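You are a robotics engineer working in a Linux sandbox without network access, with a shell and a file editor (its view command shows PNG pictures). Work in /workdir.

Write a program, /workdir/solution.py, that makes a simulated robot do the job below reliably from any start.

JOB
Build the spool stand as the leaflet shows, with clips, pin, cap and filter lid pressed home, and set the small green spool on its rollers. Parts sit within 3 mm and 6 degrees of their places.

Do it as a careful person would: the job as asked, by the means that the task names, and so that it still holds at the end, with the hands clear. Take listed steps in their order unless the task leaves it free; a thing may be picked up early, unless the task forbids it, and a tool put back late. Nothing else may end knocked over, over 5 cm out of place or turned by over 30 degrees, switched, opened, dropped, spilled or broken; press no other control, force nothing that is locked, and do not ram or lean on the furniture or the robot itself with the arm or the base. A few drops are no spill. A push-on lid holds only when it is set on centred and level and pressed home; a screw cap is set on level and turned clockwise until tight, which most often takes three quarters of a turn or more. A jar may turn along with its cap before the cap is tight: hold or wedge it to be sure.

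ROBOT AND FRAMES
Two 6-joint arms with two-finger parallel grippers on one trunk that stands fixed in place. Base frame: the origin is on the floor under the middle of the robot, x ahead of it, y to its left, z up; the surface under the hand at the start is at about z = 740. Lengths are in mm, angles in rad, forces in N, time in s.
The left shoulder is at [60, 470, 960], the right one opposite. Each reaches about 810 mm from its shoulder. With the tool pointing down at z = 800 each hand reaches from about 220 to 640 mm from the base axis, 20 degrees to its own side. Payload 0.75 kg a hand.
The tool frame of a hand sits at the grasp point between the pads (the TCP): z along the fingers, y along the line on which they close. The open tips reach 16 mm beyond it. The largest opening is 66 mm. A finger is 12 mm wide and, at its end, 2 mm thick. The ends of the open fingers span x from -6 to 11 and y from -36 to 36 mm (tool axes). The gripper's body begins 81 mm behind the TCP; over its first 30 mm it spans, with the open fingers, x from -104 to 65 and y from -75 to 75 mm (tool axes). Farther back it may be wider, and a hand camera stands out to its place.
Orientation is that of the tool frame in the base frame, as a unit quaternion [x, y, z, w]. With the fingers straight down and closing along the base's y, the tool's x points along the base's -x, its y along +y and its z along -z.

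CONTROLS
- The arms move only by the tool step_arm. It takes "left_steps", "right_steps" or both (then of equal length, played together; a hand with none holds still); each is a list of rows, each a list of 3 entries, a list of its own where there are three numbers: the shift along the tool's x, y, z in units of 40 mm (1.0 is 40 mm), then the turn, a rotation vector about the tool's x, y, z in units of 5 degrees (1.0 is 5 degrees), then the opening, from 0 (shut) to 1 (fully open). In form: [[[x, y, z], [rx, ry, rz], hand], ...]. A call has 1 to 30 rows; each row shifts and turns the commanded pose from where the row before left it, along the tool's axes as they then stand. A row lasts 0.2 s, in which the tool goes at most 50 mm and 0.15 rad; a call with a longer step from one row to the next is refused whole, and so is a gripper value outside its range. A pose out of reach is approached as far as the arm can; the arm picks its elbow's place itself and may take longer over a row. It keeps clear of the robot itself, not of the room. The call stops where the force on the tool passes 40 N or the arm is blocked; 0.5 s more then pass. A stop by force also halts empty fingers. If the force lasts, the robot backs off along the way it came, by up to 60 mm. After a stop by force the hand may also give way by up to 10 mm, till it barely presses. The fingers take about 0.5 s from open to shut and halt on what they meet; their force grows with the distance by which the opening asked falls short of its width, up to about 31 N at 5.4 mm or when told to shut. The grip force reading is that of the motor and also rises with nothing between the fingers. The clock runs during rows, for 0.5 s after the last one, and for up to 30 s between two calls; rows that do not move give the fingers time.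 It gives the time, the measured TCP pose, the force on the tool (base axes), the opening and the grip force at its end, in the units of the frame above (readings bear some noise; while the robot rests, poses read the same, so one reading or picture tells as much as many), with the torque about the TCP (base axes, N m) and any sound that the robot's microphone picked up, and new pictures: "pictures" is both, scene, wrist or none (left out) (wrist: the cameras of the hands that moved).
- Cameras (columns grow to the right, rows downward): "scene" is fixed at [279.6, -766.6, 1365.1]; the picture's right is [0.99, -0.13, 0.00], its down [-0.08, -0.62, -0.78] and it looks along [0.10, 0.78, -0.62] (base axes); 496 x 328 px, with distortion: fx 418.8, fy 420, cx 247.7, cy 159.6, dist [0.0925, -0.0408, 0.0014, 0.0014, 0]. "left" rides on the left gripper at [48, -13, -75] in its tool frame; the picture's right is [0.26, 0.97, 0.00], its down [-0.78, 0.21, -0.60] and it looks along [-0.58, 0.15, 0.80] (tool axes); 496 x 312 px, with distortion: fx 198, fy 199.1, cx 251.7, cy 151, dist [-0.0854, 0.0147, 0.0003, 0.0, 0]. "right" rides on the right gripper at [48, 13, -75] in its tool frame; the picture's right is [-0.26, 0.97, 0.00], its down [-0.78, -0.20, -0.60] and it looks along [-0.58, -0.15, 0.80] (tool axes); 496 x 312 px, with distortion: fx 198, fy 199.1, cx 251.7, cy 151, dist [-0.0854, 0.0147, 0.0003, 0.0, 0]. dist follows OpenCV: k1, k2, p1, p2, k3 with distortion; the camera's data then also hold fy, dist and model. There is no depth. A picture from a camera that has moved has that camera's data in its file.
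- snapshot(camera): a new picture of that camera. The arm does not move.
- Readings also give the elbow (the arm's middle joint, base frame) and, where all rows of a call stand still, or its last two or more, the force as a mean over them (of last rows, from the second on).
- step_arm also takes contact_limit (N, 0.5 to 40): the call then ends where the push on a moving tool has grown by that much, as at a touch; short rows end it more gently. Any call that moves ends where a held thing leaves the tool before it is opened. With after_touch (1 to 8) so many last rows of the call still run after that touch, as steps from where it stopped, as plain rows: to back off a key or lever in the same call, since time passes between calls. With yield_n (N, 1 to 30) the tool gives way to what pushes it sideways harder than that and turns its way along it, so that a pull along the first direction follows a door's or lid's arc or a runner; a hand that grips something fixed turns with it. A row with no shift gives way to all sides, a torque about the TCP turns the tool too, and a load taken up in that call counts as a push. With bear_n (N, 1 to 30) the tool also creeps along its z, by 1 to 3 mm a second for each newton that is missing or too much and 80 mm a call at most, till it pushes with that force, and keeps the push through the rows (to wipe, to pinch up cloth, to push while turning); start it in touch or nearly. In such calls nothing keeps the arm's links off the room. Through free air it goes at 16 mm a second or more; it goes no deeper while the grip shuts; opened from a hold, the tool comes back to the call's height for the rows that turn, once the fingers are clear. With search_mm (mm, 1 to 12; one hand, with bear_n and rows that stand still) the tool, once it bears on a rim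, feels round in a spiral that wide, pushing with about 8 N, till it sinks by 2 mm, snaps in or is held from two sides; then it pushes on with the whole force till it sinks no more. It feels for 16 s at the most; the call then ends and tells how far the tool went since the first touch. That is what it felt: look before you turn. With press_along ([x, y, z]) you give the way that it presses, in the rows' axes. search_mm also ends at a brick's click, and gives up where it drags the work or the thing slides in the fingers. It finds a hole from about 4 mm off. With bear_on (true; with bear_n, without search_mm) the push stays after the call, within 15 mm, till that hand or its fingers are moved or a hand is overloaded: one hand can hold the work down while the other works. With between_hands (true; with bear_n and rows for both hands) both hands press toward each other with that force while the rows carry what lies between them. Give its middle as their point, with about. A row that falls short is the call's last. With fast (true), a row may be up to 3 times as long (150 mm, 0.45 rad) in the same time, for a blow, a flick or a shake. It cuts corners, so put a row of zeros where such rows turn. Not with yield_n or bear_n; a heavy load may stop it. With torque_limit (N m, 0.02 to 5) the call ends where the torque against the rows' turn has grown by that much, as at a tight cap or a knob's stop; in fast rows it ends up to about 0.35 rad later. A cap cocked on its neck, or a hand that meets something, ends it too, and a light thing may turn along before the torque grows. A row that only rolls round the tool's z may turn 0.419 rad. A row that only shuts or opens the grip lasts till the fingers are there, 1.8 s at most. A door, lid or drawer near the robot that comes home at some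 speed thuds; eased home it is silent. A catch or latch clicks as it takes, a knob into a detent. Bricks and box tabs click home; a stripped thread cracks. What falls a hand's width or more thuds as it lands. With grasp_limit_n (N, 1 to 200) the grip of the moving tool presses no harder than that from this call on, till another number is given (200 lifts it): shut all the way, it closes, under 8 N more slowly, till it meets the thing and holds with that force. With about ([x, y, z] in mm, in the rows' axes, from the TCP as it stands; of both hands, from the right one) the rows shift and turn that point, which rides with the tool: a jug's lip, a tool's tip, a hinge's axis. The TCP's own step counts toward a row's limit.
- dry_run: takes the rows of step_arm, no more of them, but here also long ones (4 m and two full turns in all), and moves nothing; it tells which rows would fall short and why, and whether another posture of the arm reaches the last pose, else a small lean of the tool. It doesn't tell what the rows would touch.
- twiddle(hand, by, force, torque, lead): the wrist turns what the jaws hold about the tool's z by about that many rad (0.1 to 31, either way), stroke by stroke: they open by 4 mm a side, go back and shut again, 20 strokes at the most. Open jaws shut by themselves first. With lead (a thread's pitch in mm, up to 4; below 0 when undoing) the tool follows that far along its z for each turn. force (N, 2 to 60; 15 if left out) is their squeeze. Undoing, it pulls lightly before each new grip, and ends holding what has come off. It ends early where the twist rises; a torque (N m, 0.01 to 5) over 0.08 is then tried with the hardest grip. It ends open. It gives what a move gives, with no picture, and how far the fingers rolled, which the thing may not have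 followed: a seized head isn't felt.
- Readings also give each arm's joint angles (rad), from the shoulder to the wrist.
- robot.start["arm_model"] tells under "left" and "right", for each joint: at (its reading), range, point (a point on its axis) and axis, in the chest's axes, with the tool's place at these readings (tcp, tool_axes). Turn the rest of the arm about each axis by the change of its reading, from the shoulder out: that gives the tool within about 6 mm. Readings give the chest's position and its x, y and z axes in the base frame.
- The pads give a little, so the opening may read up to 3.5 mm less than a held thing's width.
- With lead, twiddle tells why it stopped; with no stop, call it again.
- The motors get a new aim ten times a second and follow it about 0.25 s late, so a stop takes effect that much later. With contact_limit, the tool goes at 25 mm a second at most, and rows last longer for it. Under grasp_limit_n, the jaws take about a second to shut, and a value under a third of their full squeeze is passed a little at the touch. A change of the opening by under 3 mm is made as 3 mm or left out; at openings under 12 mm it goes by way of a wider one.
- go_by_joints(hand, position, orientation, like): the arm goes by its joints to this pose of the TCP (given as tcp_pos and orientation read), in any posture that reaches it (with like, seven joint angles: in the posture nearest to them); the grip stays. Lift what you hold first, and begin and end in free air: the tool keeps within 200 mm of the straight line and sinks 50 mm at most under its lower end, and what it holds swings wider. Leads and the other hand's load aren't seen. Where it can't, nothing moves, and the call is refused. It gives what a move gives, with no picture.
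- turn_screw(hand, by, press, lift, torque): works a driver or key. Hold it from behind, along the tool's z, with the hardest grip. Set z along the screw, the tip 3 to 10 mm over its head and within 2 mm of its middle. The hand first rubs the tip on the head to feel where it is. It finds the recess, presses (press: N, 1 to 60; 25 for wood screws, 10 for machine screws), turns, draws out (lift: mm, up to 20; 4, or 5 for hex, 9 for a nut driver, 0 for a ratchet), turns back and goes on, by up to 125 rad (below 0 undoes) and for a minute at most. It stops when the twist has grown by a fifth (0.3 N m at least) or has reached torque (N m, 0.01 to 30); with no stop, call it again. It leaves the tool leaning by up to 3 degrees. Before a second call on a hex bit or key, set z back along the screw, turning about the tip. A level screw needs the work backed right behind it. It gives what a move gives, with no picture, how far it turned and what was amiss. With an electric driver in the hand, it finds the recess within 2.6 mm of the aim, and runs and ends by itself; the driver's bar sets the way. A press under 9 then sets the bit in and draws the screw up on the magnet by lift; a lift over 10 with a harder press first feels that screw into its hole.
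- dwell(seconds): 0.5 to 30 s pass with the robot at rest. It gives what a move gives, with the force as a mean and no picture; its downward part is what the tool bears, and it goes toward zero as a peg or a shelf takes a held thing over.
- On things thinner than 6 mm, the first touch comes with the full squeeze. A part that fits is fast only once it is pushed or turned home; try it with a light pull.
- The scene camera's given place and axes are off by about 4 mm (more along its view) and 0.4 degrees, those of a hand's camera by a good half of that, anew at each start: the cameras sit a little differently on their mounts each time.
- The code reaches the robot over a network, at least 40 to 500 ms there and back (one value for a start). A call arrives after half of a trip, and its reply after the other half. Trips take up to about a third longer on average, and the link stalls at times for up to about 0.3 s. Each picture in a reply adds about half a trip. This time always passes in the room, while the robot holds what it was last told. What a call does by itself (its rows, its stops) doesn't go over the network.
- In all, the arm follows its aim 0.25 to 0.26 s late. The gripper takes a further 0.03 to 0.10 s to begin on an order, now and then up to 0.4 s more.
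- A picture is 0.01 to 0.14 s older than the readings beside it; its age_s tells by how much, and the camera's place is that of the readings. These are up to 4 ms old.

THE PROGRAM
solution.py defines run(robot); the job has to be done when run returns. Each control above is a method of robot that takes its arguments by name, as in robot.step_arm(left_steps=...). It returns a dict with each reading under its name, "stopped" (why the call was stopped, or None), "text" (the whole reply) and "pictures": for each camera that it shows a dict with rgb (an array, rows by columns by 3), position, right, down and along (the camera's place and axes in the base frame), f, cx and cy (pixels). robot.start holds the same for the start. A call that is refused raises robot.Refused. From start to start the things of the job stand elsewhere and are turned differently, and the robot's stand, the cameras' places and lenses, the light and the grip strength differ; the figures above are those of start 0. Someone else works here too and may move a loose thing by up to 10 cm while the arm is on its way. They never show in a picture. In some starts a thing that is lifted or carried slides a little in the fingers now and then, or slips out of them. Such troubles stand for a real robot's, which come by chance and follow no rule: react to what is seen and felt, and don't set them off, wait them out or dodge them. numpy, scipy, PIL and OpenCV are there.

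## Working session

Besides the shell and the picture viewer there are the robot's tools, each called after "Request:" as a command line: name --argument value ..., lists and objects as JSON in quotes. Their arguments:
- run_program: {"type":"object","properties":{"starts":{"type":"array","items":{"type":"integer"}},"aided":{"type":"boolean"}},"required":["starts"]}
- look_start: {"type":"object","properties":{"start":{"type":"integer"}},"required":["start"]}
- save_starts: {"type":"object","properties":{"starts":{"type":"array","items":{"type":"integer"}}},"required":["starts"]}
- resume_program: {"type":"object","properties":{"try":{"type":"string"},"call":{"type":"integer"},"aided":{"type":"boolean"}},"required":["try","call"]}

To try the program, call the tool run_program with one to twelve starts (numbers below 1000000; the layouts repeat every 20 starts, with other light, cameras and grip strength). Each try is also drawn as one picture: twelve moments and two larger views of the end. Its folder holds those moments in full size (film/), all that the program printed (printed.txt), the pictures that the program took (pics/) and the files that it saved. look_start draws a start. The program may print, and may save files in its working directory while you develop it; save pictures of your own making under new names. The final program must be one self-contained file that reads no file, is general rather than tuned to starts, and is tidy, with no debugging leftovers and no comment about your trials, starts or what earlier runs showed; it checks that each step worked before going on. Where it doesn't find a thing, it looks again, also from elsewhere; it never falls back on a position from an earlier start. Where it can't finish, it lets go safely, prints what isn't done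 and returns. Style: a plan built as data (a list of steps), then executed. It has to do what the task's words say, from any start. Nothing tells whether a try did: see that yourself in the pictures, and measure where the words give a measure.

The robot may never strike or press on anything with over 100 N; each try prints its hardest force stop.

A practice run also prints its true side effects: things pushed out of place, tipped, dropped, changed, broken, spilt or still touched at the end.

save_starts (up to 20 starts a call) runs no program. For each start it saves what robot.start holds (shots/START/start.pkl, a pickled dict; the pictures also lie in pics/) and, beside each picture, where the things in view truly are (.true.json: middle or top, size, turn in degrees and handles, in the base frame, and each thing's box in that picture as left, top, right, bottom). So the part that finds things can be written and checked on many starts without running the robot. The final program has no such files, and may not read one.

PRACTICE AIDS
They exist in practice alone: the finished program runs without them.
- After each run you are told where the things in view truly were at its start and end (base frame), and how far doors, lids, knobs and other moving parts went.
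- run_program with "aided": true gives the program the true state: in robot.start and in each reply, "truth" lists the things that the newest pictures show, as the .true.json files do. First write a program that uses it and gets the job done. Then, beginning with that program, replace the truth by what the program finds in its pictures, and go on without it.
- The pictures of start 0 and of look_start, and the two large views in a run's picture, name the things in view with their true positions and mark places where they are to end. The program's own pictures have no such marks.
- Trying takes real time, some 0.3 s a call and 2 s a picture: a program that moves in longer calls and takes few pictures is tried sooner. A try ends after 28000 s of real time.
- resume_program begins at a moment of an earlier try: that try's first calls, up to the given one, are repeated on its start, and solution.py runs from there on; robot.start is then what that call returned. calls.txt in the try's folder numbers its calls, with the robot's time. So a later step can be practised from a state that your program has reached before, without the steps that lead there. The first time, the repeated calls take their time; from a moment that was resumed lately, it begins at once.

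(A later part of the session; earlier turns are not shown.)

Request:
run_program --starts '[620,621,622,623,624,625,626,627,628,629,630,631]'

```text
start 620: the program ran to its end; ended at 659 s after 351 calls; force stops 0; side effects: none; picture: runs/085_start620/film.png
truly, at the start (base frame, mm): spool stand base middle [432.0, 56.0, 750.0], turned 91.0 degrees; side cheek middle [369.0, 394.0, 770.0], turned -84.0 degrees; spool roller middle [399.0, 308.0, 758.0], turned -84.0 degrees; side cheek middle [429.0, 400.0, 770.0], turned -84.0 degrees; spool roller middle [405.0, 253.0, 758.0], turned -84.0 degrees; filter pot middle [434.0, -185.0, 761.0], turned -75.0 degrees; filter wad middle [452.0, -253.0, 759.0], turned -75.0 degrees; guide pulley middle [524.0, -234.0, 751.0], turned -75.0 degrees; small green spool middle [519.0, 357.0, 814.0], turned -84.0 degrees; axle clip middle [360.0, -199.0, 756.0], turned -75.0 degrees; axle clip middle [374.0, -252.0, 756.0], turned -75.0 degrees; axle clip middle [388.0, -305.0, 756.0], turned -75.0 degrees; axle clip middle [402.0, -358.0, 756.0], turned -75.0 degrees; filter lid middle [471.0, -325.0, 752.0], turned -75.0 degrees; pulley pin middle [507.0, -166.0, 764.0], turned -75.0 degrees; pin cap middle [543.0, -306.0, 751.0], turned -75.0 degrees
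truly, at the end (base frame, mm): spool stand base middle [431.0, -12.0, 750.0], turned -23.0 degrees; side cheek middle [375.0, -25.0, 772.0], turned -23.0 degrees; spool roller middle [352.0, 20.0, 780.0], turned -23.0 degrees; side cheek middle [401.0, 38.0, 772.0], turned 157.0 degrees; spool roller middle [424.0, -8.0, 780.0], turned 157.0 degrees; filter pot middle [478.0, -33.0, 763.0], turned -78.0 degrees; guide pulley middle [524.0, -52.0, 767.0], turned -77.0 degrees; small green spool middle [388.0, 6.0, 851.0], turned -23.0 degrees; axle clip middle [410.0, -40.0, 798.0], turned 156.0 degrees; axle clip middle [340.0, -10.0, 798.0], turned 157.0 degrees; axle clip middle [366.0, 52.0, 798.0], turned -23.0 degrees; axle clip middle [436.0, 23.0, 798.0], turned 157.0 degrees; filter lid middle [478.0, -33.0, 782.0], turned -59.0 degrees; pin cap middle [524.0, -52.0, 783.0], turned -53.0 degrees; spool stand parts tray middle [460.0, 351.0, 746.0], turned -84.0 degrees; spool stand fittings tray middle [461.0, -260.0, 748.0], turned -75.0 degrees

start 621: the program ran to its end; ended at 626 s after 330 calls; force stops 0; side effects: none; picture: runs/085_start621/film.png
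truly, at the start (base frame, mm): spool stand base middle [476.0, 100.0, 750.0], turned -74.0 degrees; side cheek middle [331.0, 474.0, 770.0], turned -85.0 degrees; spool roller middle [359.0, 387.0, 758.0], turned -85.0 degrees; side cheek middle [391.0, 479.0, 770.0], turned -85.0 degrees; spool roller middle [364.0, 333.0, 758.0], turned -85.0 degrees; filter pot middle [389.0, -148.0, 761.0], turned -75.0 degrees; filter wad middle [407.0, -215.0, 759.0], turned -75.0 degrees; guide pulley middle [480.0, -195.0, 751.0], turned -75.0 degrees; small green spool middle [480.0, 434.0, 814.0], turned -85.0 degrees; axle clip middle [315.0, -163.0, 756.0], turned -75.0 degrees; axle clip middle [330.0, -216.0, 756.0], turned -75.0 degrees; axle clip middle [344.0, -269.0, 756.0], turned -75.0 degrees; axle clip middle [359.0, -322.0, 756.0], turned -75.0 degrees; filter lid middle [427.0, -287.0, 752.0], turned -75.0 degrees; pin cap middle [500.0, -267.0, 751.0], turned -75.0 degrees; spool stand fittings tray middle [415.0, -223.0, 748.0], turned -75.0 degrees
truly, at the end (base frame, mm): spool stand base middle [371.0, -11.0, 750.0], turned -4.0 degrees; side cheek middle [322.0, -41.0, 772.0], turned -4.0 degrees; side cheek middle [327.0, 26.0, 772.0], turned 176.0 degrees; spool roller middle [362.0, -11.0, 780.0], turned 176.0 degrees; filter pot middle [423.0, -15.0, 763.0], turned -56.0 degrees; guide pulley middle [472.0, -19.0, 767.0], turned -80.0 degrees; small green spool middle [324.0, -6.0, 851.0], turned -4.0 degrees; axle clip middle [364.0, 24.0, 798.0], turned -5.0 degrees; axle clip middle [289.0, 29.0, 798.0], turned 176.0 degrees; axle clip middle [284.0, -38.0, 798.0], turned 176.0 degrees; filter lid middle [423.0, -15.0, 782.0], turned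 -52.0 degrees; pin cap middle [472.0, -19.0, 783.0], turned -40.0 degrees; spool stand parts tray middle [421.0, 429.0, 746.0], turned -85.0 degrees; spool stand fittings tray middle [413.0, -226.0, 748.0], turned -74.0 degrees

start 622: the program ran to its end; ended at 694 s after 304 calls; force stops 0; side effects: none; picture: runs/085_start622/film.png
truly, at the start (base frame, mm): spool stand base middle [427.0, 53.0, 750.0], turned 108.0 degrees; side cheek middle [290.0, 416.0, 770.0], turned -85.0 degrees; spool roller middle [317.0, 329.0, 758.0], turned -85.0 degrees; side cheek middle [350.0, 421.0, 770.0], turned -85.0 degrees; spool roller middle [322.0, 274.0, 758.0], turned -85.0 degrees; filter pot middle [350.0, -186.0, 761.0], turned -94.0 degrees; filter wad middle [345.0, -256.0, 759.0], turned -94.0 degrees; guide pulley middle [420.0, -261.0, 751.0], turned -94.0 degrees; small green spool middle [439.0, 375.0, 814.0], turned -85.0 degrees; axle clip middle [275.0, -177.0, 756.0], turned -94.0 degrees; axle clip middle [272.0, -231.0, 756.0], turned -94.0 degrees; axle clip middle [268.0, -286.0, 756.0], turned -94.0 degrees; axle clip middle [265.0, -341.0, 756.0], turned -94.0 degrees; filter lid middle [341.0, -331.0, 752.0], turned -94.0 degrees; pulley pin middle [425.0, -191.0, 764.0], turned -94.0 degrees; pin cap middle [415.0, -336.0, 751.0], turned -94.0 degrees
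truly, at the end (base frame, mm): spool stand base middle [339.0, -10.0, 750.0], turned -5.0 degrees; side cheek middle [289.0, -40.0, 772.0], turned -5.0 degrees; spool roller middle [253.0, -2.0, 780.0], turned -5.0 degrees; filter pot middle [390.0, -14.0, 763.0], turned -84.0 degrees; guide pulley middle [438.0, -19.0, 767.0], turned 61.0 degrees; small green spool middle [292.0, -5.0, 851.0], turned -5.0 degrees; axle clip middle [257.0, 32.0, 798.0], turned 174.0 degrees; axle clip middle [327.0, -43.0, 798.0], turned 175.0 degrees; axle clip middle [251.0, -36.0, 798.0], turned 175.0 degrees; filter lid middle [390.0, -14.0, 782.0], turned -67.0 degrees; pin cap middle [439.0, -19.0, 783.0], turned -58.0 degrees; spool stand parts tray middle [379.0, 369.0, 746.0], turned -85.0 degrees; spool stand fittings tray middle [350.0, -266.0, 748.0], turned -94.0 degrees

start 623: the program ran to its end; ended at 684 s after 327 calls; force stops 0; side effects: none; picture: runs/085_start623/film.png
truly, at the start (base frame, mm): spool stand base middle [486.0, 37.0, 750.0], turned 67.0 degrees; side cheek middle [345.0, 430.0, 770.0], turned -87.0 degrees; spool roller middle [369.0, 342.0, 758.0], turned -87.0 degrees; side cheek middle [405.0, 433.0, 770.0], turned -87.0 degrees; spool roller middle [372.0, 287.0, 758.0], turned -87.0 degrees; filter pot middle [432.0, -186.0, 761.0], turned -80.0 degrees; filter wad middle [443.0, -255.0, 759.0], turned -80.0 degrees; guide pulley middle [517.0, -242.0, 751.0], turned -80.0 degrees; small green spool middle [493.0, 383.0, 814.0], turned -87.0 degrees; axle clip middle [357.0, -193.0, 756.0], turned -80.0 degrees; axle clip middle [366.0, -247.0, 756.0], turned -80.0 degrees; axle clip middle [375.0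, -302.0, 756.0], turned -80.0 degrees; axle clip middle [384.0, -356.0, 756.0], turned -80.0 degrees; filter lid middle [456.0, -329.0, 752.0], turned -80.0 degrees; pulley pin middle [506.0, -173.0, 764.0], turned -80.0 degrees; pin cap middle [530.0, -316.0, 751.0], turned -80.0 degrees
truly, at the end (base frame, mm): spool stand base middle [412.0, -25.0, 750.0], turned -29.0 degrees; side cheek middle [354.0, -32.0, 772.0], turned -29.0 degrees; side cheek middle [387.0, 28.0, 772.0], turned 151.0 degrees; spool roller middle [404.0, -21.0, 780.0], turned 151.0 degrees; filter pot middle [457.0, -51.0, 763.0], turned -75.0 degrees; guide pulley middle [500.0, -74.0, 767.0], turned 70.0 degrees; small green spool middle [371.0, -2.0, 851.0], turned -30.0 degrees; axle clip middle [387.0, -50.0, 798.0], turned 150.0 degrees; axle clip middle [321.0, -13.0, 798.0], turned 150.0 degrees; axle clip middle [354.0, 47.0, 798.0], turned -29.0 degrees; filter lid middle [457.0, -51.0, 782.0], turned -46.0 degrees; pin cap middle [500.0, -74.0, 783.0], turned -67.0 degrees; spool stand parts tray middle [433.0, 379.0, 746.0], turned -87.0 degrees; spool stand fittings tray middle [449.0, -265.0, 748.0], turned -80.0 degrees

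start 624: the program ran to its end; ended at 660 s after 336 calls; force stops 0; side effects: none; picture: runs/085_start624/film.png
truly, at the start (base frame, mm): spool stand base middle [482.0, -9.0, 750.0], turned 106.0 degrees; side cheek middle [381.0, 361.0, 770.0], turned -93.0 degrees; spool roller middle [396.0, 271.0, 758.0], turned -93.0 degrees; side cheek middle [441.0, 358.0, 770.0], turned -93.0 degrees; spool roller middle [393.0, 216.0, 758.0], turned -93.0 degrees; filter pot middle [456.0, -255.0, 761.0], turned -98.0 degrees; filter wad middle [446.0, -325.0, 759.0], turned -98.0 degrees; guide pulley middle [520.0, -335.0, 751.0], turned -98.0 degrees; small green spool middle [523.0, 299.0, 814.0], turned -93.0 degrees; axle clip middle [383.0, -239.0, 756.0], turned -98.0 degrees; axle clip middle [375.0, -294.0, 756.0], turned -98.0 degrees; axle clip middle [367.0, -348.0, 756.0], turned -98.0 degrees; axle clip middle [359.0, -403.0, 756.0], turned -98.0 degrees; filter lid middle [435.0, -399.0, 752.0], turned -98.0 degrees; pulley pin middle [530.0, -266.0, 764.0], turned -98.0 degrees; pin cap middle [509.0, -410.0, 751.0], turned -98.0 degrees
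truly, at the end (base frame, mm): spool stand base middle [362.0, -53.0, 750.0], turned -93.0 degrees; side cheek middle [398.0, -8.0, 772.0], turned -93.0 degrees; side cheek middle [331.0, -4.0, 772.0], turned 87.0 degrees; spool roller middle [362.0, -44.0, 780.0], turned -93.0 degrees; filter pot middle [359.0, -105.0, 763.0], turned -80.0 degrees; guide pulley middle [356.0, -154.0, 767.0], turned -50.0 degrees; small green spool middle [365.0, -6.0, 851.0], turned -93.0 degrees; axle clip middle [401.0, 30.0, 798.0], turned 85.0 degrees; axle clip middle [333.0, 34.0, 798.0], turned -94.0 degrees; axle clip middle [396.0, -46.0, 798.0], turned -93.0 degrees; filter lid middle [359.0, -105.0, 782.0], turned -53.0 degrees; pin cap middle [356.0, -154.0, 783.0], turned -76.0 degrees; spool stand fittings tray middle [446.0, -335.0, 748.0], turned -98.0 degrees; spool stand parts tray middle [463.0, 303.0, 746.0], turned -94.0 degrees

start 625: the program ran to its end; ended at 658 s after 328 calls; force stops 0; side effects: none; picture: runs/085_start625/film.png
truly, at the start (base frame, mm): spool stand base middle [409.0, 137.0, 750.0], turned -95.0 degrees; side cheek middle [311.0, 520.0, 770.0], turned -86.0 degrees; spool roller middle [337.0, 432.0, 758.0], turned -86.0 degrees; side cheek middle [371.0, 524.0, 770.0], turned -86.0 degrees; spool roller middle [341.0, 378.0, 758.0], turned -86.0 degrees; filter pot middle [420.0, -88.0, 761.0], turned -87.0 degrees; filter wad middle [424.0, -158.0, 759.0], turned -87.0 degrees; guide pulley middle [498.0, -154.0, 751.0], turned -87.0 degrees; small green spool middle [460.0, 476.0, 814.0], turned -86.0 degrees; axle clip middle [345.0, -87.0, 756.0], turned -87.0 degrees; axle clip middle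 [348.0, -142.0, 756.0], turned -87.0 degrees; axle clip middle [350.0, -197.0, 756.0], turned -87.0 degrees; axle clip middle [353.0, -252.0, 756.0], turned -87.0 degrees; filter lid middle [427.0, -233.0, 752.0], turned -87.0 degrees; pulley pin middle [495.0, -84.0, 764.0], turned -87.0 degrees; pin cap middle [502.0, -229.0, 751.0], turned -87.0 degrees
truly, at the end (base frame, mm): spool stand base middle [370.0, 21.0, 750.0], turned -4.0 degrees; side cheek middle [320.0, -9.0, 772.0], turned 175.0 degrees; spool roller middle [285.0, 28.0, 780.0], turned -4.0 degrees; side cheek middle [326.0, 58.0, 772.0], turned 176.0 degrees; filter pot middle [421.0, 16.0, 763.0], turned -80.0 degrees; guide pulley middle [470.0, 13.0, 767.0], turned -93.0 degrees; small green spool middle [323.0, 25.0, 851.0], turned -4.0 degrees; axle clip middle [288.0, 61.0, 798.0], turned -5.0 degrees; axle clip middle [358.0, -12.0, 798.0], turned 174.0 degrees; axle clip middle [283.0, -6.0, 798.0], turned 175.0 degrees; filter lid middle [421.0, 16.0, 782.0], turned -78.0 degrees; pin cap middle [471.0, 13.0, 783.0], turned -53.0 degrees; spool stand parts tray middle [400.0, 471.0, 746.0], turned -86.0 degrees; spool stand fittings tray middle [427.0, -168.0, 748.0], turned -86.0 degrees

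start 626: the program ran to its end; ended at 544 s after 295 calls; force stops 0; side effects: none; picture: runs/085_start626/film.png
truly, at the start (base frame, mm): spool stand base middle [450.0, 57.0, 750.0], turned 21.0 degrees; side cheek middle [401.0, 399.0, 770.0], turned -88.0 degrees; spool roller middle [425.0, 311.0, 758.0], turned -88.0 degrees; side cheek middle [461.0, 401.0, 770.0], turned -88.0 degrees; spool roller middle [426.0, 256.0, 758.0], turned -88.0 degrees; filter pot middle [486.0, -136.0, 761.0], turned -96.0 degrees; filter wad middle [478.0, -206.0, 759.0], turned -96.0 degrees; guide pulley middle [553.0, -213.0, 751.0], turned -96.0 degrees; small green spool middle [548.0, 351.0, 814.0], turned -88.0 degrees; axle clip middle [411.0, -123.0, 756.0], turned -96.0 degrees; axle clip middle [406.0, -178.0, 756.0], turned -96.0 degrees; axle clip middle [400.0, -233.0, 756.0], turned -96.0 degrees; axle clip middle [394.0, -287.0, 756.0], turned -96.0 degrees; filter lid middle [471.0, -280.0, 752.0], turned -96.0 degrees; pulley pin middle [560.0, -144.0, 764.0], turned -96.0 degrees; pin cap middle [545.0, -288.0, 751.0], turned -96.0 degrees
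truly, at the end (base frame, mm): spool stand base middle [426.0, 6.0, 750.0], turned -19.0 degrees; side cheek middle [370.0, -11.0, 772.0], turned -19.0 degrees; side cheek middle [392.0, 53.0, 772.0], turned 161.0 degrees; spool roller middle [418.0, 10.0, 780.0], turned 161.0 degrees; filter pot middle [474.0, -11.0, 763.0], turned -98.0 degrees; guide pulley middle [521.0, -27.0, 767.0], turned -88.0 degrees; small green spool middle [381.0, 22.0, 851.0], turned -19.0 degrees; axle clip middle [406.0, -23.0, 798.0], turned 161.0 degrees; axle clip middle [334.0, 1.0, 798.0], turned 161.0 degrees; axle clip middle [356.0, 66.0, 798.0], turned -19.0 degrees; axle clip middle [428.0, 41.0, 798.0], turned 161.0 degrees; filter lid middle [474.0, -11.0, 782.0], turned -93.0 degrees; pin cap middle [520.0, -27.0, 784.0], turned -74.0 degrees; spool stand parts tray middle [489.0, 347.0, 746.0], turned -88.0 degrees; spool stand fittings tray middle [478.0, -216.0, 748.0], turned -95.0 degrees

start 627: the program ran to its end; ended at 572 s after 302 calls; force stops 0; side effects: none; picture: runs/085_start627/film.png
truly, at the start (base frame, mm): spool stand base middle [428.0, -7.0, 750.0], turned 112.0 degrees; side cheek middle [311.0, 330.0, 770.0], turned -78.0 degrees; spool roller middle [349.0, 247.0, 758.0], turned -78.0 degrees; side cheek middle [369.0, 342.0, 770.0], turned -78.0 degrees; spool roller middle [361.0, 193.0, 758.0], turned -78.0 degrees; filter pot middle [410.0, -217.0, 761.0], turned -83.0 degrees; filter wad middle [419.0, -287.0, 759.0], turned -83.0 degrees; guide pulley middle [494.0, -277.0, 751.0], turned -83.0 degrees; small green spool middle [464.0, 308.0, 814.0], turned -78.0 degrees; axle clip middle [335.0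, -222.0, 756.0], turned -83.0 degrees; axle clip middle [342.0, -277.0, 756.0], turned -83.0 degrees; axle clip middle [350.0, -331.0, 756.0], turned -83.0 degrees; axle clip middle [357.0, -386.0, 756.0], turned -83.0 degrees; filter lid middle [429.0, -361.0, 752.0], turned -83.0 degrees; pulley pin middle [485.0, -208.0, 764.0], turned -83.0 degrees; pin cap middle [504.0, -351.0, 751.0], turned -83.0 degrees
truly, at the end (base frame, mm): spool stand base middle [382.0, -26.0, 750.0], turned -14.0 degrees; side cheek middle [327.0, -47.0, 772.0], turned 166.0 degrees; spool roller middle [298.0, -6.0, 780.0], turned -14.0 degrees; side cheek middle [344.0, 19.0, 772.0], turned 166.0 degrees; spool roller middle [372.0, -24.0, 780.0], turned 166.0 degrees; filter pot middle [431.0, -39.0, 763.0], turned -81.0 degrees; guide pulley middle [479.0, -51.0, 767.0], turned 64.0 degrees; small green spool middle [335.0, -15.0, 851.0], turned -14.0 degrees; axle clip middle [307.0, 28.0, 798.0], turned 166.0 degrees; axle clip middle [364.0, -57.0, 798.0], turned 165.0 degrees; axle clip middle [290.0, -38.0, 798.0], turned 165.0 degrees; filter lid middle [431.0, -39.0, 782.0], turned -47.0 degrees; pin cap middle [480.0, -51.0, 783.0], turned -59.0 degrees; spool stand fittings tray middle [424.0, -297.0, 748.0], turned -82.0 degrees; spool stand parts tray middle [405.0, 294.0, 746.0], turned -78.0 degrees

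start 628: the program ran to its end; ended at 882 s after 411 calls; force stops 0; side effects: none; picture: runs/085_start628/film.png
truly, at the start (base frame, mm): spool stand base middle [447.0, 13.0, 750.0], turned 153.0 degrees; side cheek middle [360.0, 336.0, 770.0], turned -80.0 degrees; spool roller middle [396.0, 252.0, 758.0], turned -80.0 degrees; side cheek middle [419.0, 346.0, 770.0], turned -80.0 degrees; spool roller middle [406.0, 197.0, 758.0], turned -80.0 degrees; filter pot middle [433.0, -193.0, 761.0], turned -82.0 degrees; filter wad middle [442.0, -263.0, 759.0], turned -82.0 degrees; guide pulley middle [517.0, -253.0, 751.0], turned -82.0 degrees; small green spool middle [513.0, 309.0, 814.0], turned -80.0 degrees; axle clip middle [358.0, -198.0, 756.0], turned -82.0 degrees; axle clip middle [365.0, -253.0, 756.0], turned -82.0 degrees; axle clip middle [373.0, -307.0, 756.0], turned -82.0 degrees; axle clip middle [380.0, -362.0, 756.0], turned -82.0 degrees; filter lid middle [453.0, -337.0, 752.0], turned -82.0 degrees; pulley pin middle [507.0, -183.0, 764.0], turned -82.0 degrees; pin cap middle [527.0, -327.0, 751.0], turned -82.0 degrees
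truly, at the end (base frame, mm): spool stand base middle [417.0, -19.0, 750.0], turned -38.0 degrees; side cheek middle [359.0, -17.0, 772.0], turned -37.0 degrees; side cheek middle [401.0, 36.0, 772.0], turned -37.0 degrees; spool roller middle [411.0, -14.0, 780.0], turned 142.0 degrees; filter pot middle [458.0, -51.0, 763.0], turned -56.0 degrees; guide pulley middle [497.0, -81.0, 767.0], turned 163.0 degrees; small green spool middle [379.0, 9.0, 851.0], turned -38.0 degrees; axle clip middle [329.0, 6.0, 798.0], turned -38.0 degrees; axle clip middle [389.0, -41.0, 798.0], turned 142.0 degrees; axle clip middle [370.0, 59.0, 798.0], turned -36.0 degrees; filter lid middle [458.0, -51.0, 782.0], turned -57.0 degrees; pin cap middle [496.0, -81.0, 784.0], turned -50.0 degrees; spool stand fittings tray middle [447.0, -273.0, 748.0], turned -82.0 degrees; spool stand parts tray middle [454.0, 297.0, 746.0], turned -80.0 degrees

start 629: the program ran to its end; ended at 769 s after 360 calls; force stops 0; side effects: none; picture: runs/085_start629/film.png
truly, at the start (base frame, mm): spool stand base middle [422.0, 25.0, 750.0], turned 23.0 degrees; side cheek middle [312.0, 371.0, 770.0], turned -88.0 degrees; spool roller middle [334.0, 282.0, 758.0], turned -88.0 degrees; side cheek middle [372.0, 372.0, 770.0], turned -88.0 degrees; spool roller middle [336.0, 227.0, 758.0], turned -88.0 degrees; filter pot middle [395.0, -167.0, 761.0], turned -92.0 degrees; filter wad middle [393.0, -237.0, 759.0], turned -92.0 degrees; guide pulley middle [468.0, -239.0, 751.0], turned -92.0 degrees; small green spool middle [458.0, 321.0, 814.0], turned -88.0 degrees; axle clip middle [320.0, -159.0, 756.0], turned -92.0 degrees; axle clip middle [318.0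, -214.0, 756.0], turned -92.0 degrees; axle clip middle [317.0, -269.0, 756.0], turned -92.0 degrees; axle clip middle [315.0, -324.0, 756.0], turned -92.0 degrees; filter lid middle [390.0, -312.0, 752.0], turned -92.0 degrees; pulley pin middle [470.0, -169.0, 764.0], turned -92.0 degrees; pin cap middle [465.0, -314.0, 751.0], turned -92.0 degrees
truly, at the end (base frame, mm): spool stand base middle [381.0, -23.0, 750.0], turned -23.0 degrees; side cheek middle [324.0, -36.0, 772.0], turned -23.0 degrees; spool roller middle [302.0, 11.0, 780.0], turned -23.0 degrees; spool roller middle [373.0, -19.0, 780.0], turned 157.0 degrees; filter pot middle [428.0, -43.0, 763.0], turned -67.0 degrees; guide pulley middle [474.0, -63.0, 767.0], turned -93.0 degrees; small green spool middle [338.0, -4.0, 851.0], turned -23.0 degrees; axle clip middle [316.0, 41.0, 798.0], turned 157.0 degrees; axle clip middle [359.0, -51.0, 798.0], turned 156.0 degrees; axle clip middle [289.0, -21.0, 798.0], turned 156.0 degrees; filter lid middle [428.0, -43.0, 782.0], turned -59.0 degrees; pin cap middle [474.0, -63.0, 783.0], turned -74.0 degrees; spool stand parts tray middle [398.0, 319.0, 746.0], turned -88.0 degrees; spool stand fittings tray middle [395.0, -248.0, 748.0], turned -92.0 degrees

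start 630: the program ran to its end; ended at 594 s after 313 calls; force stops 0; side effects: none; picture: runs/085_start630/film.png
truly, at the start (base frame, mm): spool stand base middle [416.0, 19.0, 750.0], turned 26.0 degrees; side cheek middle [348.0, 370.0, 770.0], turned -95.0 degrees; spool roller middle [359.0, 280.0, 758.0], turned -95.0 degrees; side cheek middle [407.0, 364.0, 770.0], turned -95.0 degrees; spool roller middle [354.0, 225.0, 758.0], turned -95.0 degrees; filter pot middle [394.0, -228.0, 761.0], turned -77.0 degrees; filter wad middle [410.0, -296.0, 759.0], turned -77.0 degrees; guide pulley middle [483.0, -279.0, 751.0], turned -77.0 degrees; small green spool middle [487.0, 303.0, 814.0], turned -95.0 degrees; axle clip middle [320.0, -240.0, 756.0], turned -77.0 degrees; axle clip middle [333.0, -294.0, 756.0], turned -77.0 degrees; axle clip middle [345.0, -347.0, 756.0], turned -77.0 degrees; axle clip middle [358.0, -401.0, 756.0], turned -77.0 degrees; filter lid middle [428.0, -369.0, 752.0], turned -77.0 degrees; pulley pin middle [467.0, -210.0, 764.0], turned -77.0 degrees; pin cap middle [501.0, -352.0, 751.0], turned -77.0 degrees
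truly, at the end (base frame, mm): spool stand base middle [384.0, -25.0, 750.0], turned -24.0 degrees; side cheek middle [327.0, -36.0, 772.0], turned -24.0 degrees; spool roller middle [306.0, 9.0, 780.0], turned -24.0 degrees; side cheek middle [355.0, 25.0, 772.0], turned 156.0 degrees; spool roller middle [376.0, -22.0, 780.0], turned 156.0 degrees; filter pot middle [432.0, -46.0, 763.0], turned -64.0 degrees; guide pulley middle [482.0, -279.0, 751.0], turned -76.0 degrees; small green spool middle [487.0, 303.0, 814.0], turned -95.0 degrees; axle clip middle [389.0, 10.0, 798.0], turned -25.0 degrees; axle clip middle [320.0, 41.0, 798.0], turned 156.0 degrees; axle clip middle [362.0, -52.0, 798.0], turned 154.0 degrees; axle clip middle [292.0, -21.0, 798.0], turned -24.0 degrees; filter lid middle [432.0, -46.0, 782.0], turned -20.0 degrees; pulley pin middle [477.0, -65.0, 770.0], turned -73.0 degrees; pin cap middle [500.0, -352.0, 751.0], turned -76.0 degrees; spool stand parts tray middle [427.0, 307.0, 746.0], turned -95.0 degrees

start 631: the program ran to its end; ended at 805 s after 370 calls; force stops 0; side effects: none; picture: runs/085_start631/film.png
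truly, at the start (base frame, mm): spool stand base middle [473.0, 44.0, 750.0], turned -91.0 degrees; side cheek middle [366.0, 410.0, 770.0], turned -95.0 degrees; spool roller middle [379.0, 319.0, 758.0], turned -95.0 degrees; side cheek middle [426.0, 405.0, 770.0], turned -95.0 degrees; spool roller middle [374.0, 265.0, 758.0], turned -95.0 degrees; filter pot middle [446.0, -149.0, 761.0], turned -87.0 degrees; filter wad middle [450.0, -219.0, 759.0], turned -87.0 degrees; guide pulley middle [525.0, -215.0, 751.0], turned -87.0 degrees; small green spool middle [506.0, 345.0, 814.0], turned -95.0 degrees; axle clip middle [371.0, -148.0, 756.0], turned -87.0 degrees; axle clip middle [374.0, -203.0, 756.0], turned -87.0 degrees; axle clip middle [377.0, -258.0, 756.0], turned -87.0 degrees; axle clip middle [379.0, -313.0, 756.0], turned -87.0 degrees; filter lid middle [454.0, -294.0, 752.0], turned -87.0 degrees; pin cap middle [529.0, -290.0, 751.0], turned -87.0 degrees; spool stand fittings tray middle [455.0, -229.0, 748.0], turned -87.0 degrees
truly, at the end (base frame, mm): spool stand base middle [436.0, 19.0, 750.0], turned -29.0 degrees; side cheek middle [378.0, 12.0, 772.0], turned -29.0 degrees; filter pot middle [480.0, -6.0, 763.0], turned -69.0 degrees; guide pulley middle [524.0, -30.0, 767.0], turned -41.0 degrees; small green spool middle [394.0, 42.0, 851.0], turned -29.0 degrees; axle clip middle [411.0, -6.0, 798.0], turned -29.0 degrees; axle clip middle [377.0, 90.0, 798.0], turned -29.0 degrees; axle clip middle [345.0, 30.0, 798.0], turned -29.0 degrees; filter lid middle [480.0, -6.0, 782.0], turned -74.0 degrees; pin cap middle [524.0, -30.0, 783.0], turned -58.0 degrees; spool stand parts tray middle [446.0, 348.0, 746.0],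 turned -95.0 degrees; spool stand fittings tray middle [455.0, -226.0, 748.0], turned -87.0 degrees
```

```bash
cd /workdir && python3 tmp/sum.py 085 | cut -c1-900; grep -n -A90 "== pin in" runs/085_start630/printed.txt | head -110 | cut -c1-260
```

```text
## 085_start620
   16 things
   34:cheek(l7,5/5).ttt 51:cheek(l6,5/5).ttt 74:roller(l7,0/10).ttttt 
   !roller in its notches, attempt 1: the part stands proud of its place
   93:roller(r6,8/10).ttt 110:roller(l5,0/0).tttt 130:clip(r55,10/10*).ttppp 149:clip(r47,10/10*).tpp 165:clip(r22,0/0).ttpp 185:clip(r22,0/0).ttpp 204:filter(r32,10/10).tt 219:wad(r72,10/10)A.tt 237:lid(r18,15/15).tsp 252:pin(r63,15/15).tsppTpp 283:pulley(r71,15/15).tst 299:cap(r37,15/15)..tppTpp 330:spool(l5,10/5)?0.?0tt
## 085_start621
   16 things
   35:cheek(l7,0/0).t.tttt 60:cheek(l8,1/0).ttt 79:roller(l4,0/5).ttttt 97:roller(l5,0/0).ttttt.<-1,-2,-26> 
   !112 reseat inf -> 33
  .<-1,-2,-26>tttt 125:clip(r25,0/0).tpp 141:clip(r22,0/0).tpp 159:clip(r22,0/0).tpp 175:clip(r22,0/0).ttppp 194:filter(r23,0/0).t.ttt 215:wad(r66,5/5).tt 230:lid(r13,5/5).tsp 243:pin(r55,5/5).tsppTppp 271:pulley(r60,5/5).ts 287:cap(r31,10/10).tpp 304:spool(l4,0/0)?0.<0,6,0>?0tt
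## 085_start622
   16 things
   33:cheek(l3,0/0).tttt 54:cheek(l8,0/0).tttt 73:roller(l2,0/0).tttt 90:roller(l5,0/0).ttttt 108:clip(r22,0/0).ttpp 127:clip(r21,0/0).ttpp 143:clip(r21,0/0).ttp 157:clip(r22,0/0).ttpp 175:filter(r19,0/0).tt 188:wad(r65,0/0).tt 203:lid(r11,0/0).tspp 220:pin(r50,0/0).tspp 239:pulley(r55,0/0).tstt 259:cap(r27,5/5).t 
   !273 ease [2.9 1.9 14.1 | 0.9 -1.0 0.3] [10.4 13.4 -3.9]
  .tp 282:spool(l3,0/0)?0.?0tt
## 085_start623
   16 things
   39:cheek(l6,5/5).ttttt 59:cheek(l7,0/0).ttt 76:roller(l7,0/10).tttt 94:roller(l6,0/0).tttt 110:clip(r49,10/10*).tppp 128:clip(r48,5/5*).tpp 144:clip(r22,0/0).ttppp 166:clip(r22,0/0).ttpp 181:filter(r23,0/0).tt 197:wad(r67,5/5)A.tt 213:lid(r13,5/5).tsp 232:pin(r51,0/0).tstppTppp 262:pulley(r56,0/0).ts 280:cap(r28,5/5).t 
   !292 ease [6.1 4.2 18.0 | 0.5 -0.8 0.1] [ 2.2  2.9 -3.2]
  .tpp 304:spool(l5,10/5)?0.?0tt
## 085_start624
   16 things
   42:cheek(l9,10/10).tttt 65:cheek(l6,5/5).ttt 84:roller(l7,0/10).ttt 101:roller(l5,0/0).<0,4,0>ttttt 121:clip(r32,5/5).ttpp 140:clip(r23,0/0).tpp 160:clip(r21,0/0).tppp 176:clip(r21,0/0).ttp 192:filter(r18,0/0).tt 207:wad(r64,0/0).<4,0,-1>tt 220:lid(r10,0/0).ts 
   !237 ease [-2.1 1.8 8.2 | 0.2 0.1 -0.3] [ 1.5  1.8 -4.4]
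  .<-3,0,-10>.<-3,0,-9>tspp 251:pin(r41,0/0).tsppTp 276:pulley(r46,0/0).ts 290:cap(r18,0/0).tpp 306:spool(l6,10/5)?0.?0ttt
## 085_start625
   18 things
   30:cheek(l4,0/0).ttt 46:cheek(l8,10/10).ttttt.tttttt 75:roller(l2,0/0).tttt 90:roller(l8,5/5).tttt 108:clip(l40,15/15).ttpp 124:clip(r25,0/0).tpp 142:clip(r21,0/0).ttpppp 
   !162 slack 12.9 [-1.1 2.5 4.1 | -0.0 0.0 -0.0] [-3.3 -4.6  0. ]
  pp 167:clip(r22,0/0).ttpp 186:filter(r31,10/10).tt 201:wad(r71,10/10)A.tt 217:lid(r18,10/10).ts 
   !232 ease [-1.7 -1.1 6.3 | 0.4 -0.2 -0.1] [-2.5 -5.8 -3.2]
  .tsp 245:pin(r65,15/15).?0tsppTppp 276:pulley(r71,15/15).ts 290:cap(r39,15/15).tp 306:spool(l4,0/0)?0.?0tt
## 085_start626
   
   ! 14 recalibrated 0.97
   16 things
   36:cheek(l6,1/0).ttt 53:cheek(l6,5/5).ttt 69:roller(l5,0/5).ttttt 87:roller(l5,0/0).tttt 102:clip(r58,10/10*).tpp 120:clip(r51,10/10*).tpp 136:clip(r22,0/0).tttpp 154:clip(r21,0/0).tpp 171:filter(r35,10/10).tt 186:wad(r73,15/15)A.tt 202:lid(r19,15/15).tspp 219:pin(r67,15/15).tstpp 237:pulley(r74,15/15).tstt 255:cap(r40,15/15).tp 269:spool(l4,0/0)?0.?0tt
## 085_start627
   16 things
   36:cheek(l8,5/5).tttt 54:cheek(l8,1/0).ttt 73:roller(l6,5/7).tttt 90:roller(l5,0/0).tttt 105:clip(r24,0/0).ttpp 125:clip(r22,0/0).ttpp 142:clip(r22,0/0).ttpp 158:clip(r22,0/0).ttpp 175:filter(r19,0/0).tt 192:wad(r65,0/0).tt 206:lid(r11,0/0).ts 222:pin(r49,0/0).tspp 243:pulley(r53,0/0).<0,7,-2>tstt 262:cap(r26,5/5).tp 278:spool(l5,5/5)?0.?0ttt
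## 085_start628
   16 things
   44:cheek(l5,5/5).tttt.tttt 73:cheek(l8,10/10).?0ttt 92:roller(l7,0/10).tttt 110:roller(l5,0/0).tttt 128:clip(r53,10/10*).tttpppp 
   !147 slack 16.7 [0.3 0.6 4.7 | 0.0 -0.0 0.0] [ 5.3  9.3 -1.3]
  pppp 
   !152 lift 7.8
   !152 tipped roller -0.7 0.75
   !152 ease [1.9 2.2 12.2 | 0.2 -0.1 0.2] [ 5.6  9.7 -4.3]
  .tpppp 
   !164 slack 16.7 [-1.5 -1.9 3.1 | 0.0 -0.0 0.0] [-1.9 -2.5 -1.8]
  pp 169:clip(r52,10/10*).t 
   !183 ease [2.0 2.4 18.3 | 0.6 -0.4 0.0] [ 0.8  1.  -4.6]
  .ttppp 194:clip(r22,0/0).ttpp 210:clip(r22,0/0)?10.t 
   !225 ease [0.7 0.9 16.1 | 0.1 0.0 -0.0] [ 1.2  0.4 -3.3]
  .ttpp 237:filter(r24,5/5).tt 252:wad(r67,5/5)A.tt 265:lid(r13,5/5).ts 282:pin(r50,0/0).tspp 
   !pin in its hole, attempt 1: the part does not stand upright in its seat
   !304 recalibrated 0.83
   304:pin(r71,9/20) 
   !306 spot True
  AS.<2,4,-1>ts 
   !321 ease [-0.4 -2.3 17.5 | -0.2 0.5 0.1] [ 2.5  2.6 -5.8]
  .<1,5,-6>ts 
   !330 ease [-1.1 -1.1 14.6 | -0.1 0.2 2.2] [ 2.8  2.9 -5.4]
  .<-0,5,-10>tsppTpppp 357:pulley(r53,0/0).ts 372:cap(r26,5/5).<0,-1,9>.<-0,-1,7>tp 388:spool(l5,10/5)?0.?0tt
## 085_start629
   16 things
   33:cheek(l5,0/0).ttt 51:cheek(l7,1/0).tt 73:roller(l6,0/5).tttt 91:roller(l5,0/0).tttt 110:clip(r26,0/0).ttpp 130:clip(r24,0/0) 
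   !clip over an axle, attempt 1: the part is not as it was
   132:clip(r23,0/0).tt 
   !148 slack 12.9 [-0.3 3.3 10.1 | -0.0 -0.0 -0.0] [ 2.5  4.9 -0.7]
  t 
   !150 lift 3.2
   !150 tipped roller 5.2 0.56
   !155 lift 5.7
   !155 tipped roller 4.6 0.58
   !160 lift 9.1
   !160 tipped roller 4.2 0.56
   !165 lift 4.8
   !165 tipped roller 1.1 0.90
   !166 lift 8.0
   !166 tipped roller 0.6 0.88
   !166 ease [0.8 4.2 17.8 | 0.6 -0.3 -0.0] [ 0.2 -1.5 -5. ]
  .ttppp 178:clip(r22,0/0).ttpp 199:clip(r22,0/0).ttpp 214:filter(r19,0/0).tt 229:wad(r64,0/0).tt 243:lid(r11,0/0).tsp 259:pin(r46,0/0).tsppTpppp 294:pulley(r51,0/0).tstt 312:cap(r23,5/5).tpp 332:spool(l4,0/0)?0.?0tttt
## 085_start630
   16 things
   31:cheek(l5,0/0).tttt.ttt 62:cheek(l8,1/0).ttt 81:roller(l5,0/5).ttttt 101:roller(l5,0/0).ttttt 118:clip(r27,0/0).ttppp 138:clip(r25,0/0).tppp 155:clip(r22,0/0).ttpp 173:clip(r23,0/0).ttp 188:filter(r19,0/0).tt 203:wad(r64,0/0).tt 219:lid(r11,0/0).tsp 235:pin(r46,0/0).tspp 
   !pin in its hole, attempt 1: the part does not stand upright in its seat
   !258 recalibrated 0.97
   258:pin(r60,2/10) 
   !260 spot True
   !265 forget pin [474.8 -69.8 756.2]
   !pin in its hole, attempt 2: the part is no longer there
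   268:pin(r45,0/0) 
   !275 forget holder [ 465.5 -212.3  743.9]
   !pin in its hole, attempt 3: the part is not in the fingers
   276:pin(r43,0/0) 
   !284 forget holder [ 466.7 -211.6  743.3]
   !pin in its hole, attempt 4: the part is not in the fingers
   285:pin(r43,0/0) 
   !pin in its hole, attempt 5: the part is not as it was
   287:pin(r43,0/0) 
   !295 forget holder [ 467.1 -211.7  742. ]
   !pin in its hole, attempt 6: the part is not in the fingers
   296:pin(r43,0/0) 
   !303 forget holder [ 465.6 -211.3  743.9]
   !pin in its hole, attempt 7: the part is not in the fingers
   304:pin(r43,0/0) 
   !311 forget holder [ 466.3 -211.3  743.8]
   !pin in its hole, attempt 8: the part is not in the fingers
   !Giving up: the part is not in the fingers. Not done: pin in its hole, pulley on the pin, cap on the pin, spool on the rollers.
  
## 085_start631
   16 things
   41:cheek(l3,0/0).tttt 59:cheek(l34,10/10) 
   !cheek in its slot, attempt 1: the part is not as it was
   61:cheek(l7,2/0).ttt 78:roller(l4,0/5).tttt 98:roller(l6,0/0).tttt 118:clip(l61,35/35).tt 
   !134 slack 13.1 [1.1 1.2 6.4 | 0.0 -0.0 -0.0] [ 4.5 -5.3 -3.1]
  tpp 140:clip(r60,20/20*).ttpppp 
   !159 slack 16.8 [-0.2 0.4 2.3 | -0.0 -0.0 0.0] [1.7 3.1 0.3]
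  ppp 165:clip(r27,0/0).tttt 
   !184 slack 12.7 [4.3 4.1 10.9 | 0.0 0.0 -0.0] [2.7 3.2 1.1]
  tt 
   !187 lift 7.9
   !187 tipped roller 2.1 0.75
   !187 ease [2.9 4.0 15.3 | 0.7 -0.5 -0.1] [-3.4 -4.6 -2.5]
  .ttttpp 199:clip(r25,0/0).ttppp 218:filter(r37,15/15).tt 233:wad(r75,15/15)A.tt 247:lid(r21,15/15).ts 
   !263 ease [-1.3 -0.9 5.9 | 0.5 0.1 -0.9] [-3.1 -4.  -3.4]
  .<1,2,7>tspp 276:pin(r68,15/15).tstppTppp 306:pulley(r77,20/20).ts.ts 329:cap(r41,15/15).tpp 346:spool(l3,0/0)?0.?0tt
175:235 == pin in its hole right price 46 lean 0/0
176-238 hover True 0.67 [-0.0 0.0 0.0 | -0.1 0.0 0.1]
177-239 around True 0.81 [0.8 0.7 2.2 | 0.2 -0.0 0.0]
178-241 shut 6.4 33.0 True 0.90 [-0.8 -0.4 -0.8 | 0.4 0.7 -0.1]
179-243 seat 0.99 [1.5 -1.2 44.4 | -0.1 0.6 0.0]
180-243 load 0.89 [0.2 0.1 0.5 | -0.4 -1.5 0.4]
181-244 seat 1.00 [-0.1 0.6 22.4 | 0.2 -0.7 0.0]
182-247 aim [-0.4 0.0 18.8 | -0.1 0.0 -0.2]
183-248 try 10.5 [0.2 0.5 12.8 | 0.3 -0.2 -0.3] [-3.7 -1.9  5.5] 
184-250 search True 10.5 [0.6 0.7 5.6 | 0.4 -0.3 -0.3] [-7.9 -7.6 -0.7] 
185-251 press 8 [0.5 0.5 5.5 | 0.3 -0.3 -0.0] [-2.8 -1.8  7.3] 
186-252 press 14 [0.6 0.7 3.9 | 0.1 -0.2 0.3] [-8.4 -7.  12.7] 
187-255 left True 0.63 [0.2 0.1 10.1 | -8.4 6.3 -0.0] 
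188-pin in its hole, attempt 1: the part does not stand upright in its seat
189-258 recalibrated 0.97
190:258 == pin in its hole right price 60 lean 2/10
191-260 spot True
192-261 hover True 0.71 [3.2 -0.4 -0.3 | 14.3 -14.1 19.0]
193-265 forget pin [474.8 -69.8 756.2]
194-pin in its hole, attempt 2: the part is no longer there
195-268 found holder [ 465.1 -211.9  744. ] 0.68 0.63
196:268 == pin in its hole right price 45 lean 0/0
197-269 hover True 0.86 [0.1 -0.3 -0.0 | 0.0 -0.1 0.8]
198-270 around True 0.71 [1.9 1.3 1.5 | 0.7 -0.5 -0.1]
199-272 shut 0.0 22.5 True 0.88 [-0.1 0.9 -0.3 | -0.1 0.4 -0.0]
200-275 forget holder [ 465.5 -212.3  743.9]
201-pin in its hole, attempt 3: the part is not in the fingers
202-276 found holder [ 460.1 -212.6  744. ] 0.65 0.62
203:276 == pin in its hole right price 43 lean 0/0
204-277 hover True 0.79 [6.0 0.7 0.1 | -0.2 -0.2 -0.7]
205-278 around True 0.68 [2.0 0.1 3.6 | -0.3 -0.7 -0.5]
206-281 shut 0.0 25.9 True 0.90 [1.4 -1.3 -0.2 | 0.1 0.4 -0.2]
207-284 forget holder [ 466.7 -211.6  743.3]
208-pin in its hole, attempt 4: the part is not in the fingers
209-285 found holder [ 459.4 -212.7  744. ] 0.71 0.57
210:285 == pin in its hole right price 43 lean 0/0
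211-286 hover True 0.74 [7.0 1.3 -0.5 | -0.1 -0.4 -3.8]
212-pin in its hole, attempt 5: the part is not as it was
213:287 == pin in its hole right price 43 lean 0/0
214-288 hover True 0.82 [0.4 -0.3 -1.6 | -0.4 -0.7 -0.2]
215-289 around True 0.64 [2.3 1.5 3.5 | -0.2 -0.7 -0.5]
216-292 shut 0.0 26.1 True 0.80 [-0.7 1.2 -0.7 | -0.1 0.9 -0.5]
217-295 forget holder [ 467.1 -211.7  742. ]
218-pin in its hole, attempt 6: the part is not in the fingers
219-296 found holder [ 465.5 -210.9  744. ] 0.67 0.57
220:296 == pin in its hole right price 43 lean 0/0
221-297 hover True 0.87 [0.1 -0.3 -0.0 | -0.0 -0.0 -3.0]
222-298 around True 0.78 [2.5 -0.7 0.2 | 0.1 -0.2 -0.7]
223-300 shut 0.0 26.1 True 0.89 [0.4 0.5 0.8 | 0.2 0.2 -0.4]
224-303 forget holder [ 465.6 -211.3  743.9]
225-pin in its hole, attempt 7: the part is not in the fingers
226-304 found holder [ 460.2 -213.   744. ] 0.74 0.56
227:304 == pin in its hole right price 43 lean 0/0
228-305 hover True 0.83 [5.9 1.6 -1.1 | 0.3 -0.5 4.2]
229-306 around True 0.73 [0.4 0.1 0.7 | -0.3 -0.1 0.2]
230-308 shut 0.0 25.8 True 0.92 [1.1 0.3 1.0 | -0.0 0.1 0.6]
231-311 forget holder [ 466.3 -211.3  743.8]
232-pin in its hole, attempt 8: the part is not in the fingers
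233-Giving up: the part is not in the fingers. Not done: pin in its hole, pulley on the pin, cap on the pin, spool on the rollers.
234-.
235-
236-
237-
238-
239-
240-
241-
242-
243-
244-
245-
246-
247-
248-
249-
250-
251-
252-
253-
254-
255-
256-
257-
258-
259-
260-
261-
262-
263-
264-
265-
266-
267-
268-
269-
270-
271-
272-
273-
274-
275-
276-
277-
278-
279-
280-
281-
282-
283-
284-
```

```bash
cd /workdir && grep -A42 "^282 == pin in" runs/085_start628/printed.txt | cut -c1-160; ls runs/085_start630 | grep "v02[56]" | tr '\n' ' '; python3 - <<'E'
import cv2,numpy as np,glob
out=[]
for d,fs in (('runs/085_start630/',['v0255_pin_left.jpg','v0260_pin_spot.jpg','v0261_pin_hover.jpg']),('runs/085_start628/',None)):
    if fs is None: fs=[f.split('/')[-1] for f in sorted(glob.glob(d+'v030[0-7]_pin_*.jpg'))][:3]
    print(fs)
    row=[]
    for f in fs:
        im=cv2.imread(d+f)
        if im is None: im=np.zeros((624,992,3),np.uint8)
        row.append(cv2.resize(im[190:450,340:640],None,fx=1.7,fy=1.7,interpolation=cv2.INTER_CUBIC))
    while len(row)<3: row.append(row[0]*0)
    out.append(np.hstack(row))
cv2.imwrite('tmp/m1.png',np.vstack(out))
E
```

```text
282 == pin in its hole right price 50 lean 0/0
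285 hover True 0.68 [-1.8 -0.9 -1.1 | 0.0 0.1 0.8]
286 around True 0.84 [1.8 -1.1 -0.6 | 0.2 -0.2 -0.2]
288 shut 6.8 33.2 True 0.71 [-0.9 -0.5 0.5 | -0.5 -0.1 0.1]
290 seat 0.99 [-0.1 -3.9 47.6 | -0.4 0.5 -0.5]
290 load 0.82 [0.1 -0.5 -1.4 | 0.6 -0.7 -0.0]
291 seat 1.00 [-1.1 1.7 20.6 | 0.4 0.3 -0.1]
293 aim [-0.4 -0.2 17.5 | 0.0 -0.1 0.0]
294 try 10.5 [0.6 0.8 12.2 | -0.1 -0.3 0.2] [-13.5 -12.5   3.5] 
296 search True 10.5 [0.9 1.2 4.1 | -0.4 0.4 -0.1] [-5.5 -5.1 -0.6] 
297 press 8 [1.0 0.6 4.1 | 0.6 -0.2 0.0] [13.4 13.4  0. ] 
298 press 14 [1.5 1.0 3.3 | 0.3 -0.2 -0.1] [-7.9 -7.4 13. ] 
301 left True 0.67 [-0.1 0.1 10.5 | -12.5 2.3 -0.0] 
pin in its hole, attempt 1: the part does not stand upright in its seat
304 recalibrated 0.83
304 == pin in its hole right price 71 lean 9/20
306 spot True
307 hover True 0.67 [1.1 0.2 1.2 | -2.6 -2.4 -0.1]
308 around False 0.00 [-2.1 2.2 0.7 | -0.3 -0.4 0.4]
312 shut 6.7 33.1 False 0.00 [-0.4 -0.1 -0.6 | -0.0 0.2 -0.1]
314 seat 0.98 [3.3 1.1 48.9 | -0.2 -0.5 0.7]
314 load 0.77 [2.5 -0.1 3.9 | -0.4 -1.3 0.5]
315 seat 1.00 [-1.9 -0.2 19.4 | -0.2 0.3 -0.2]
317 aim [-0.1 0.7 19.6 | 0.2 0.2 0.1]
318 try 10.5 [0.9 1.5 18.1 | 0.5 -0.4 -0.4] [-0.6 -2.3  9.5] 
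320 search False 10.5 [0.4 -0.6 16.8 | 0.3 0.4 -0.8] [2.2 4.2 6.5] 
321 ease [-0.4 -2.3 17.5 | -0.2 0.5 0.1] [ 2.5  2.6 -5.8] 
324 seat 1.00 [-0.5 -1.1 44.8 | -0.2 -0.1 0.2]
324 load 0.83 [1.1 0.1 5.4 | -1.5 -6.2 0.2]
325 seat 1.00 [-2.0 -2.4 20.6 | -0.1 0.3 -0.1]
326 aim [-0.1 0.6 18.0 | 0.2 0.0 -0.2]
327 try 10.5 [1.7 2.5 16.2 | 0.5 -0.5 -0.0] [-2.  -1.2  8.8] 
329 search False 10.5 [0.3 0.1 14.8 | 0.2 -0.2 2.0] [-3.5 -1.6  5.7] 
330 ease [-1.1 -1.1 14.6 | -0.1 0.2 2.2] [ 2.8  2.9 -5.4] 
333 seat 1.00 [-0.2 0.4 44.8 | 0.2 -0.0 0.1]
333 load 0.89 [-0.2 0.0 5.3 | -1.6 -9.9 -0.5]
334 seat 0.99 [-0.9 -1.8 19.5 | 0.0 -0.0 -0.1]
335 aim [-0.3 0.1 17.9 | 0.0 0.2 -0.1]
336 try 10.5 [0.7 0.7 15.0 | 0.4 -0.5 -0.1] [-0.3 -0.2  6.6] 
338 search True 10.5 [0.5 0.7 8.6 | -0.1 -0.1 0.2] [-8.1 -7.5 -1.4] 
339 press 8 [1.3 1.5 8.5 | 0.3 -0.4 -0.0] [11.9 11.   2. ] 
340 press 14 [1.6 1.1 8.5 | 0.7 -0.5 -0.1] [ 8.7  8.3 12. ] 
343 left True 0.86 [0.0 -0.1 5.9 | 1.1 -1.5 0.0] 
v0255_pin_left.jpg v0255_pin_left.pkl v0258_stock.jpg v0260_pin_spot.jpg v0260_pin_spot.pkl v0266_stock.jpg v0267_stock.jpg v0268_stock.jpg v0269_holder_hover.jpg v0269_holder_hover.pkl ['v0255_pin_left.jpg', 'v0260_pin_spot.jpg', 'v0261_pin_hover.jpg']
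['v0301_pin_left.jpg', 'v0306_pin_spot.jpg'][ WARN:0@0.052] global loadsave.cpp:275 findDecoder imread_('runs/085_start630/v0261_pin_hover.jpg'): can't open/read file: check file path/integrity
```

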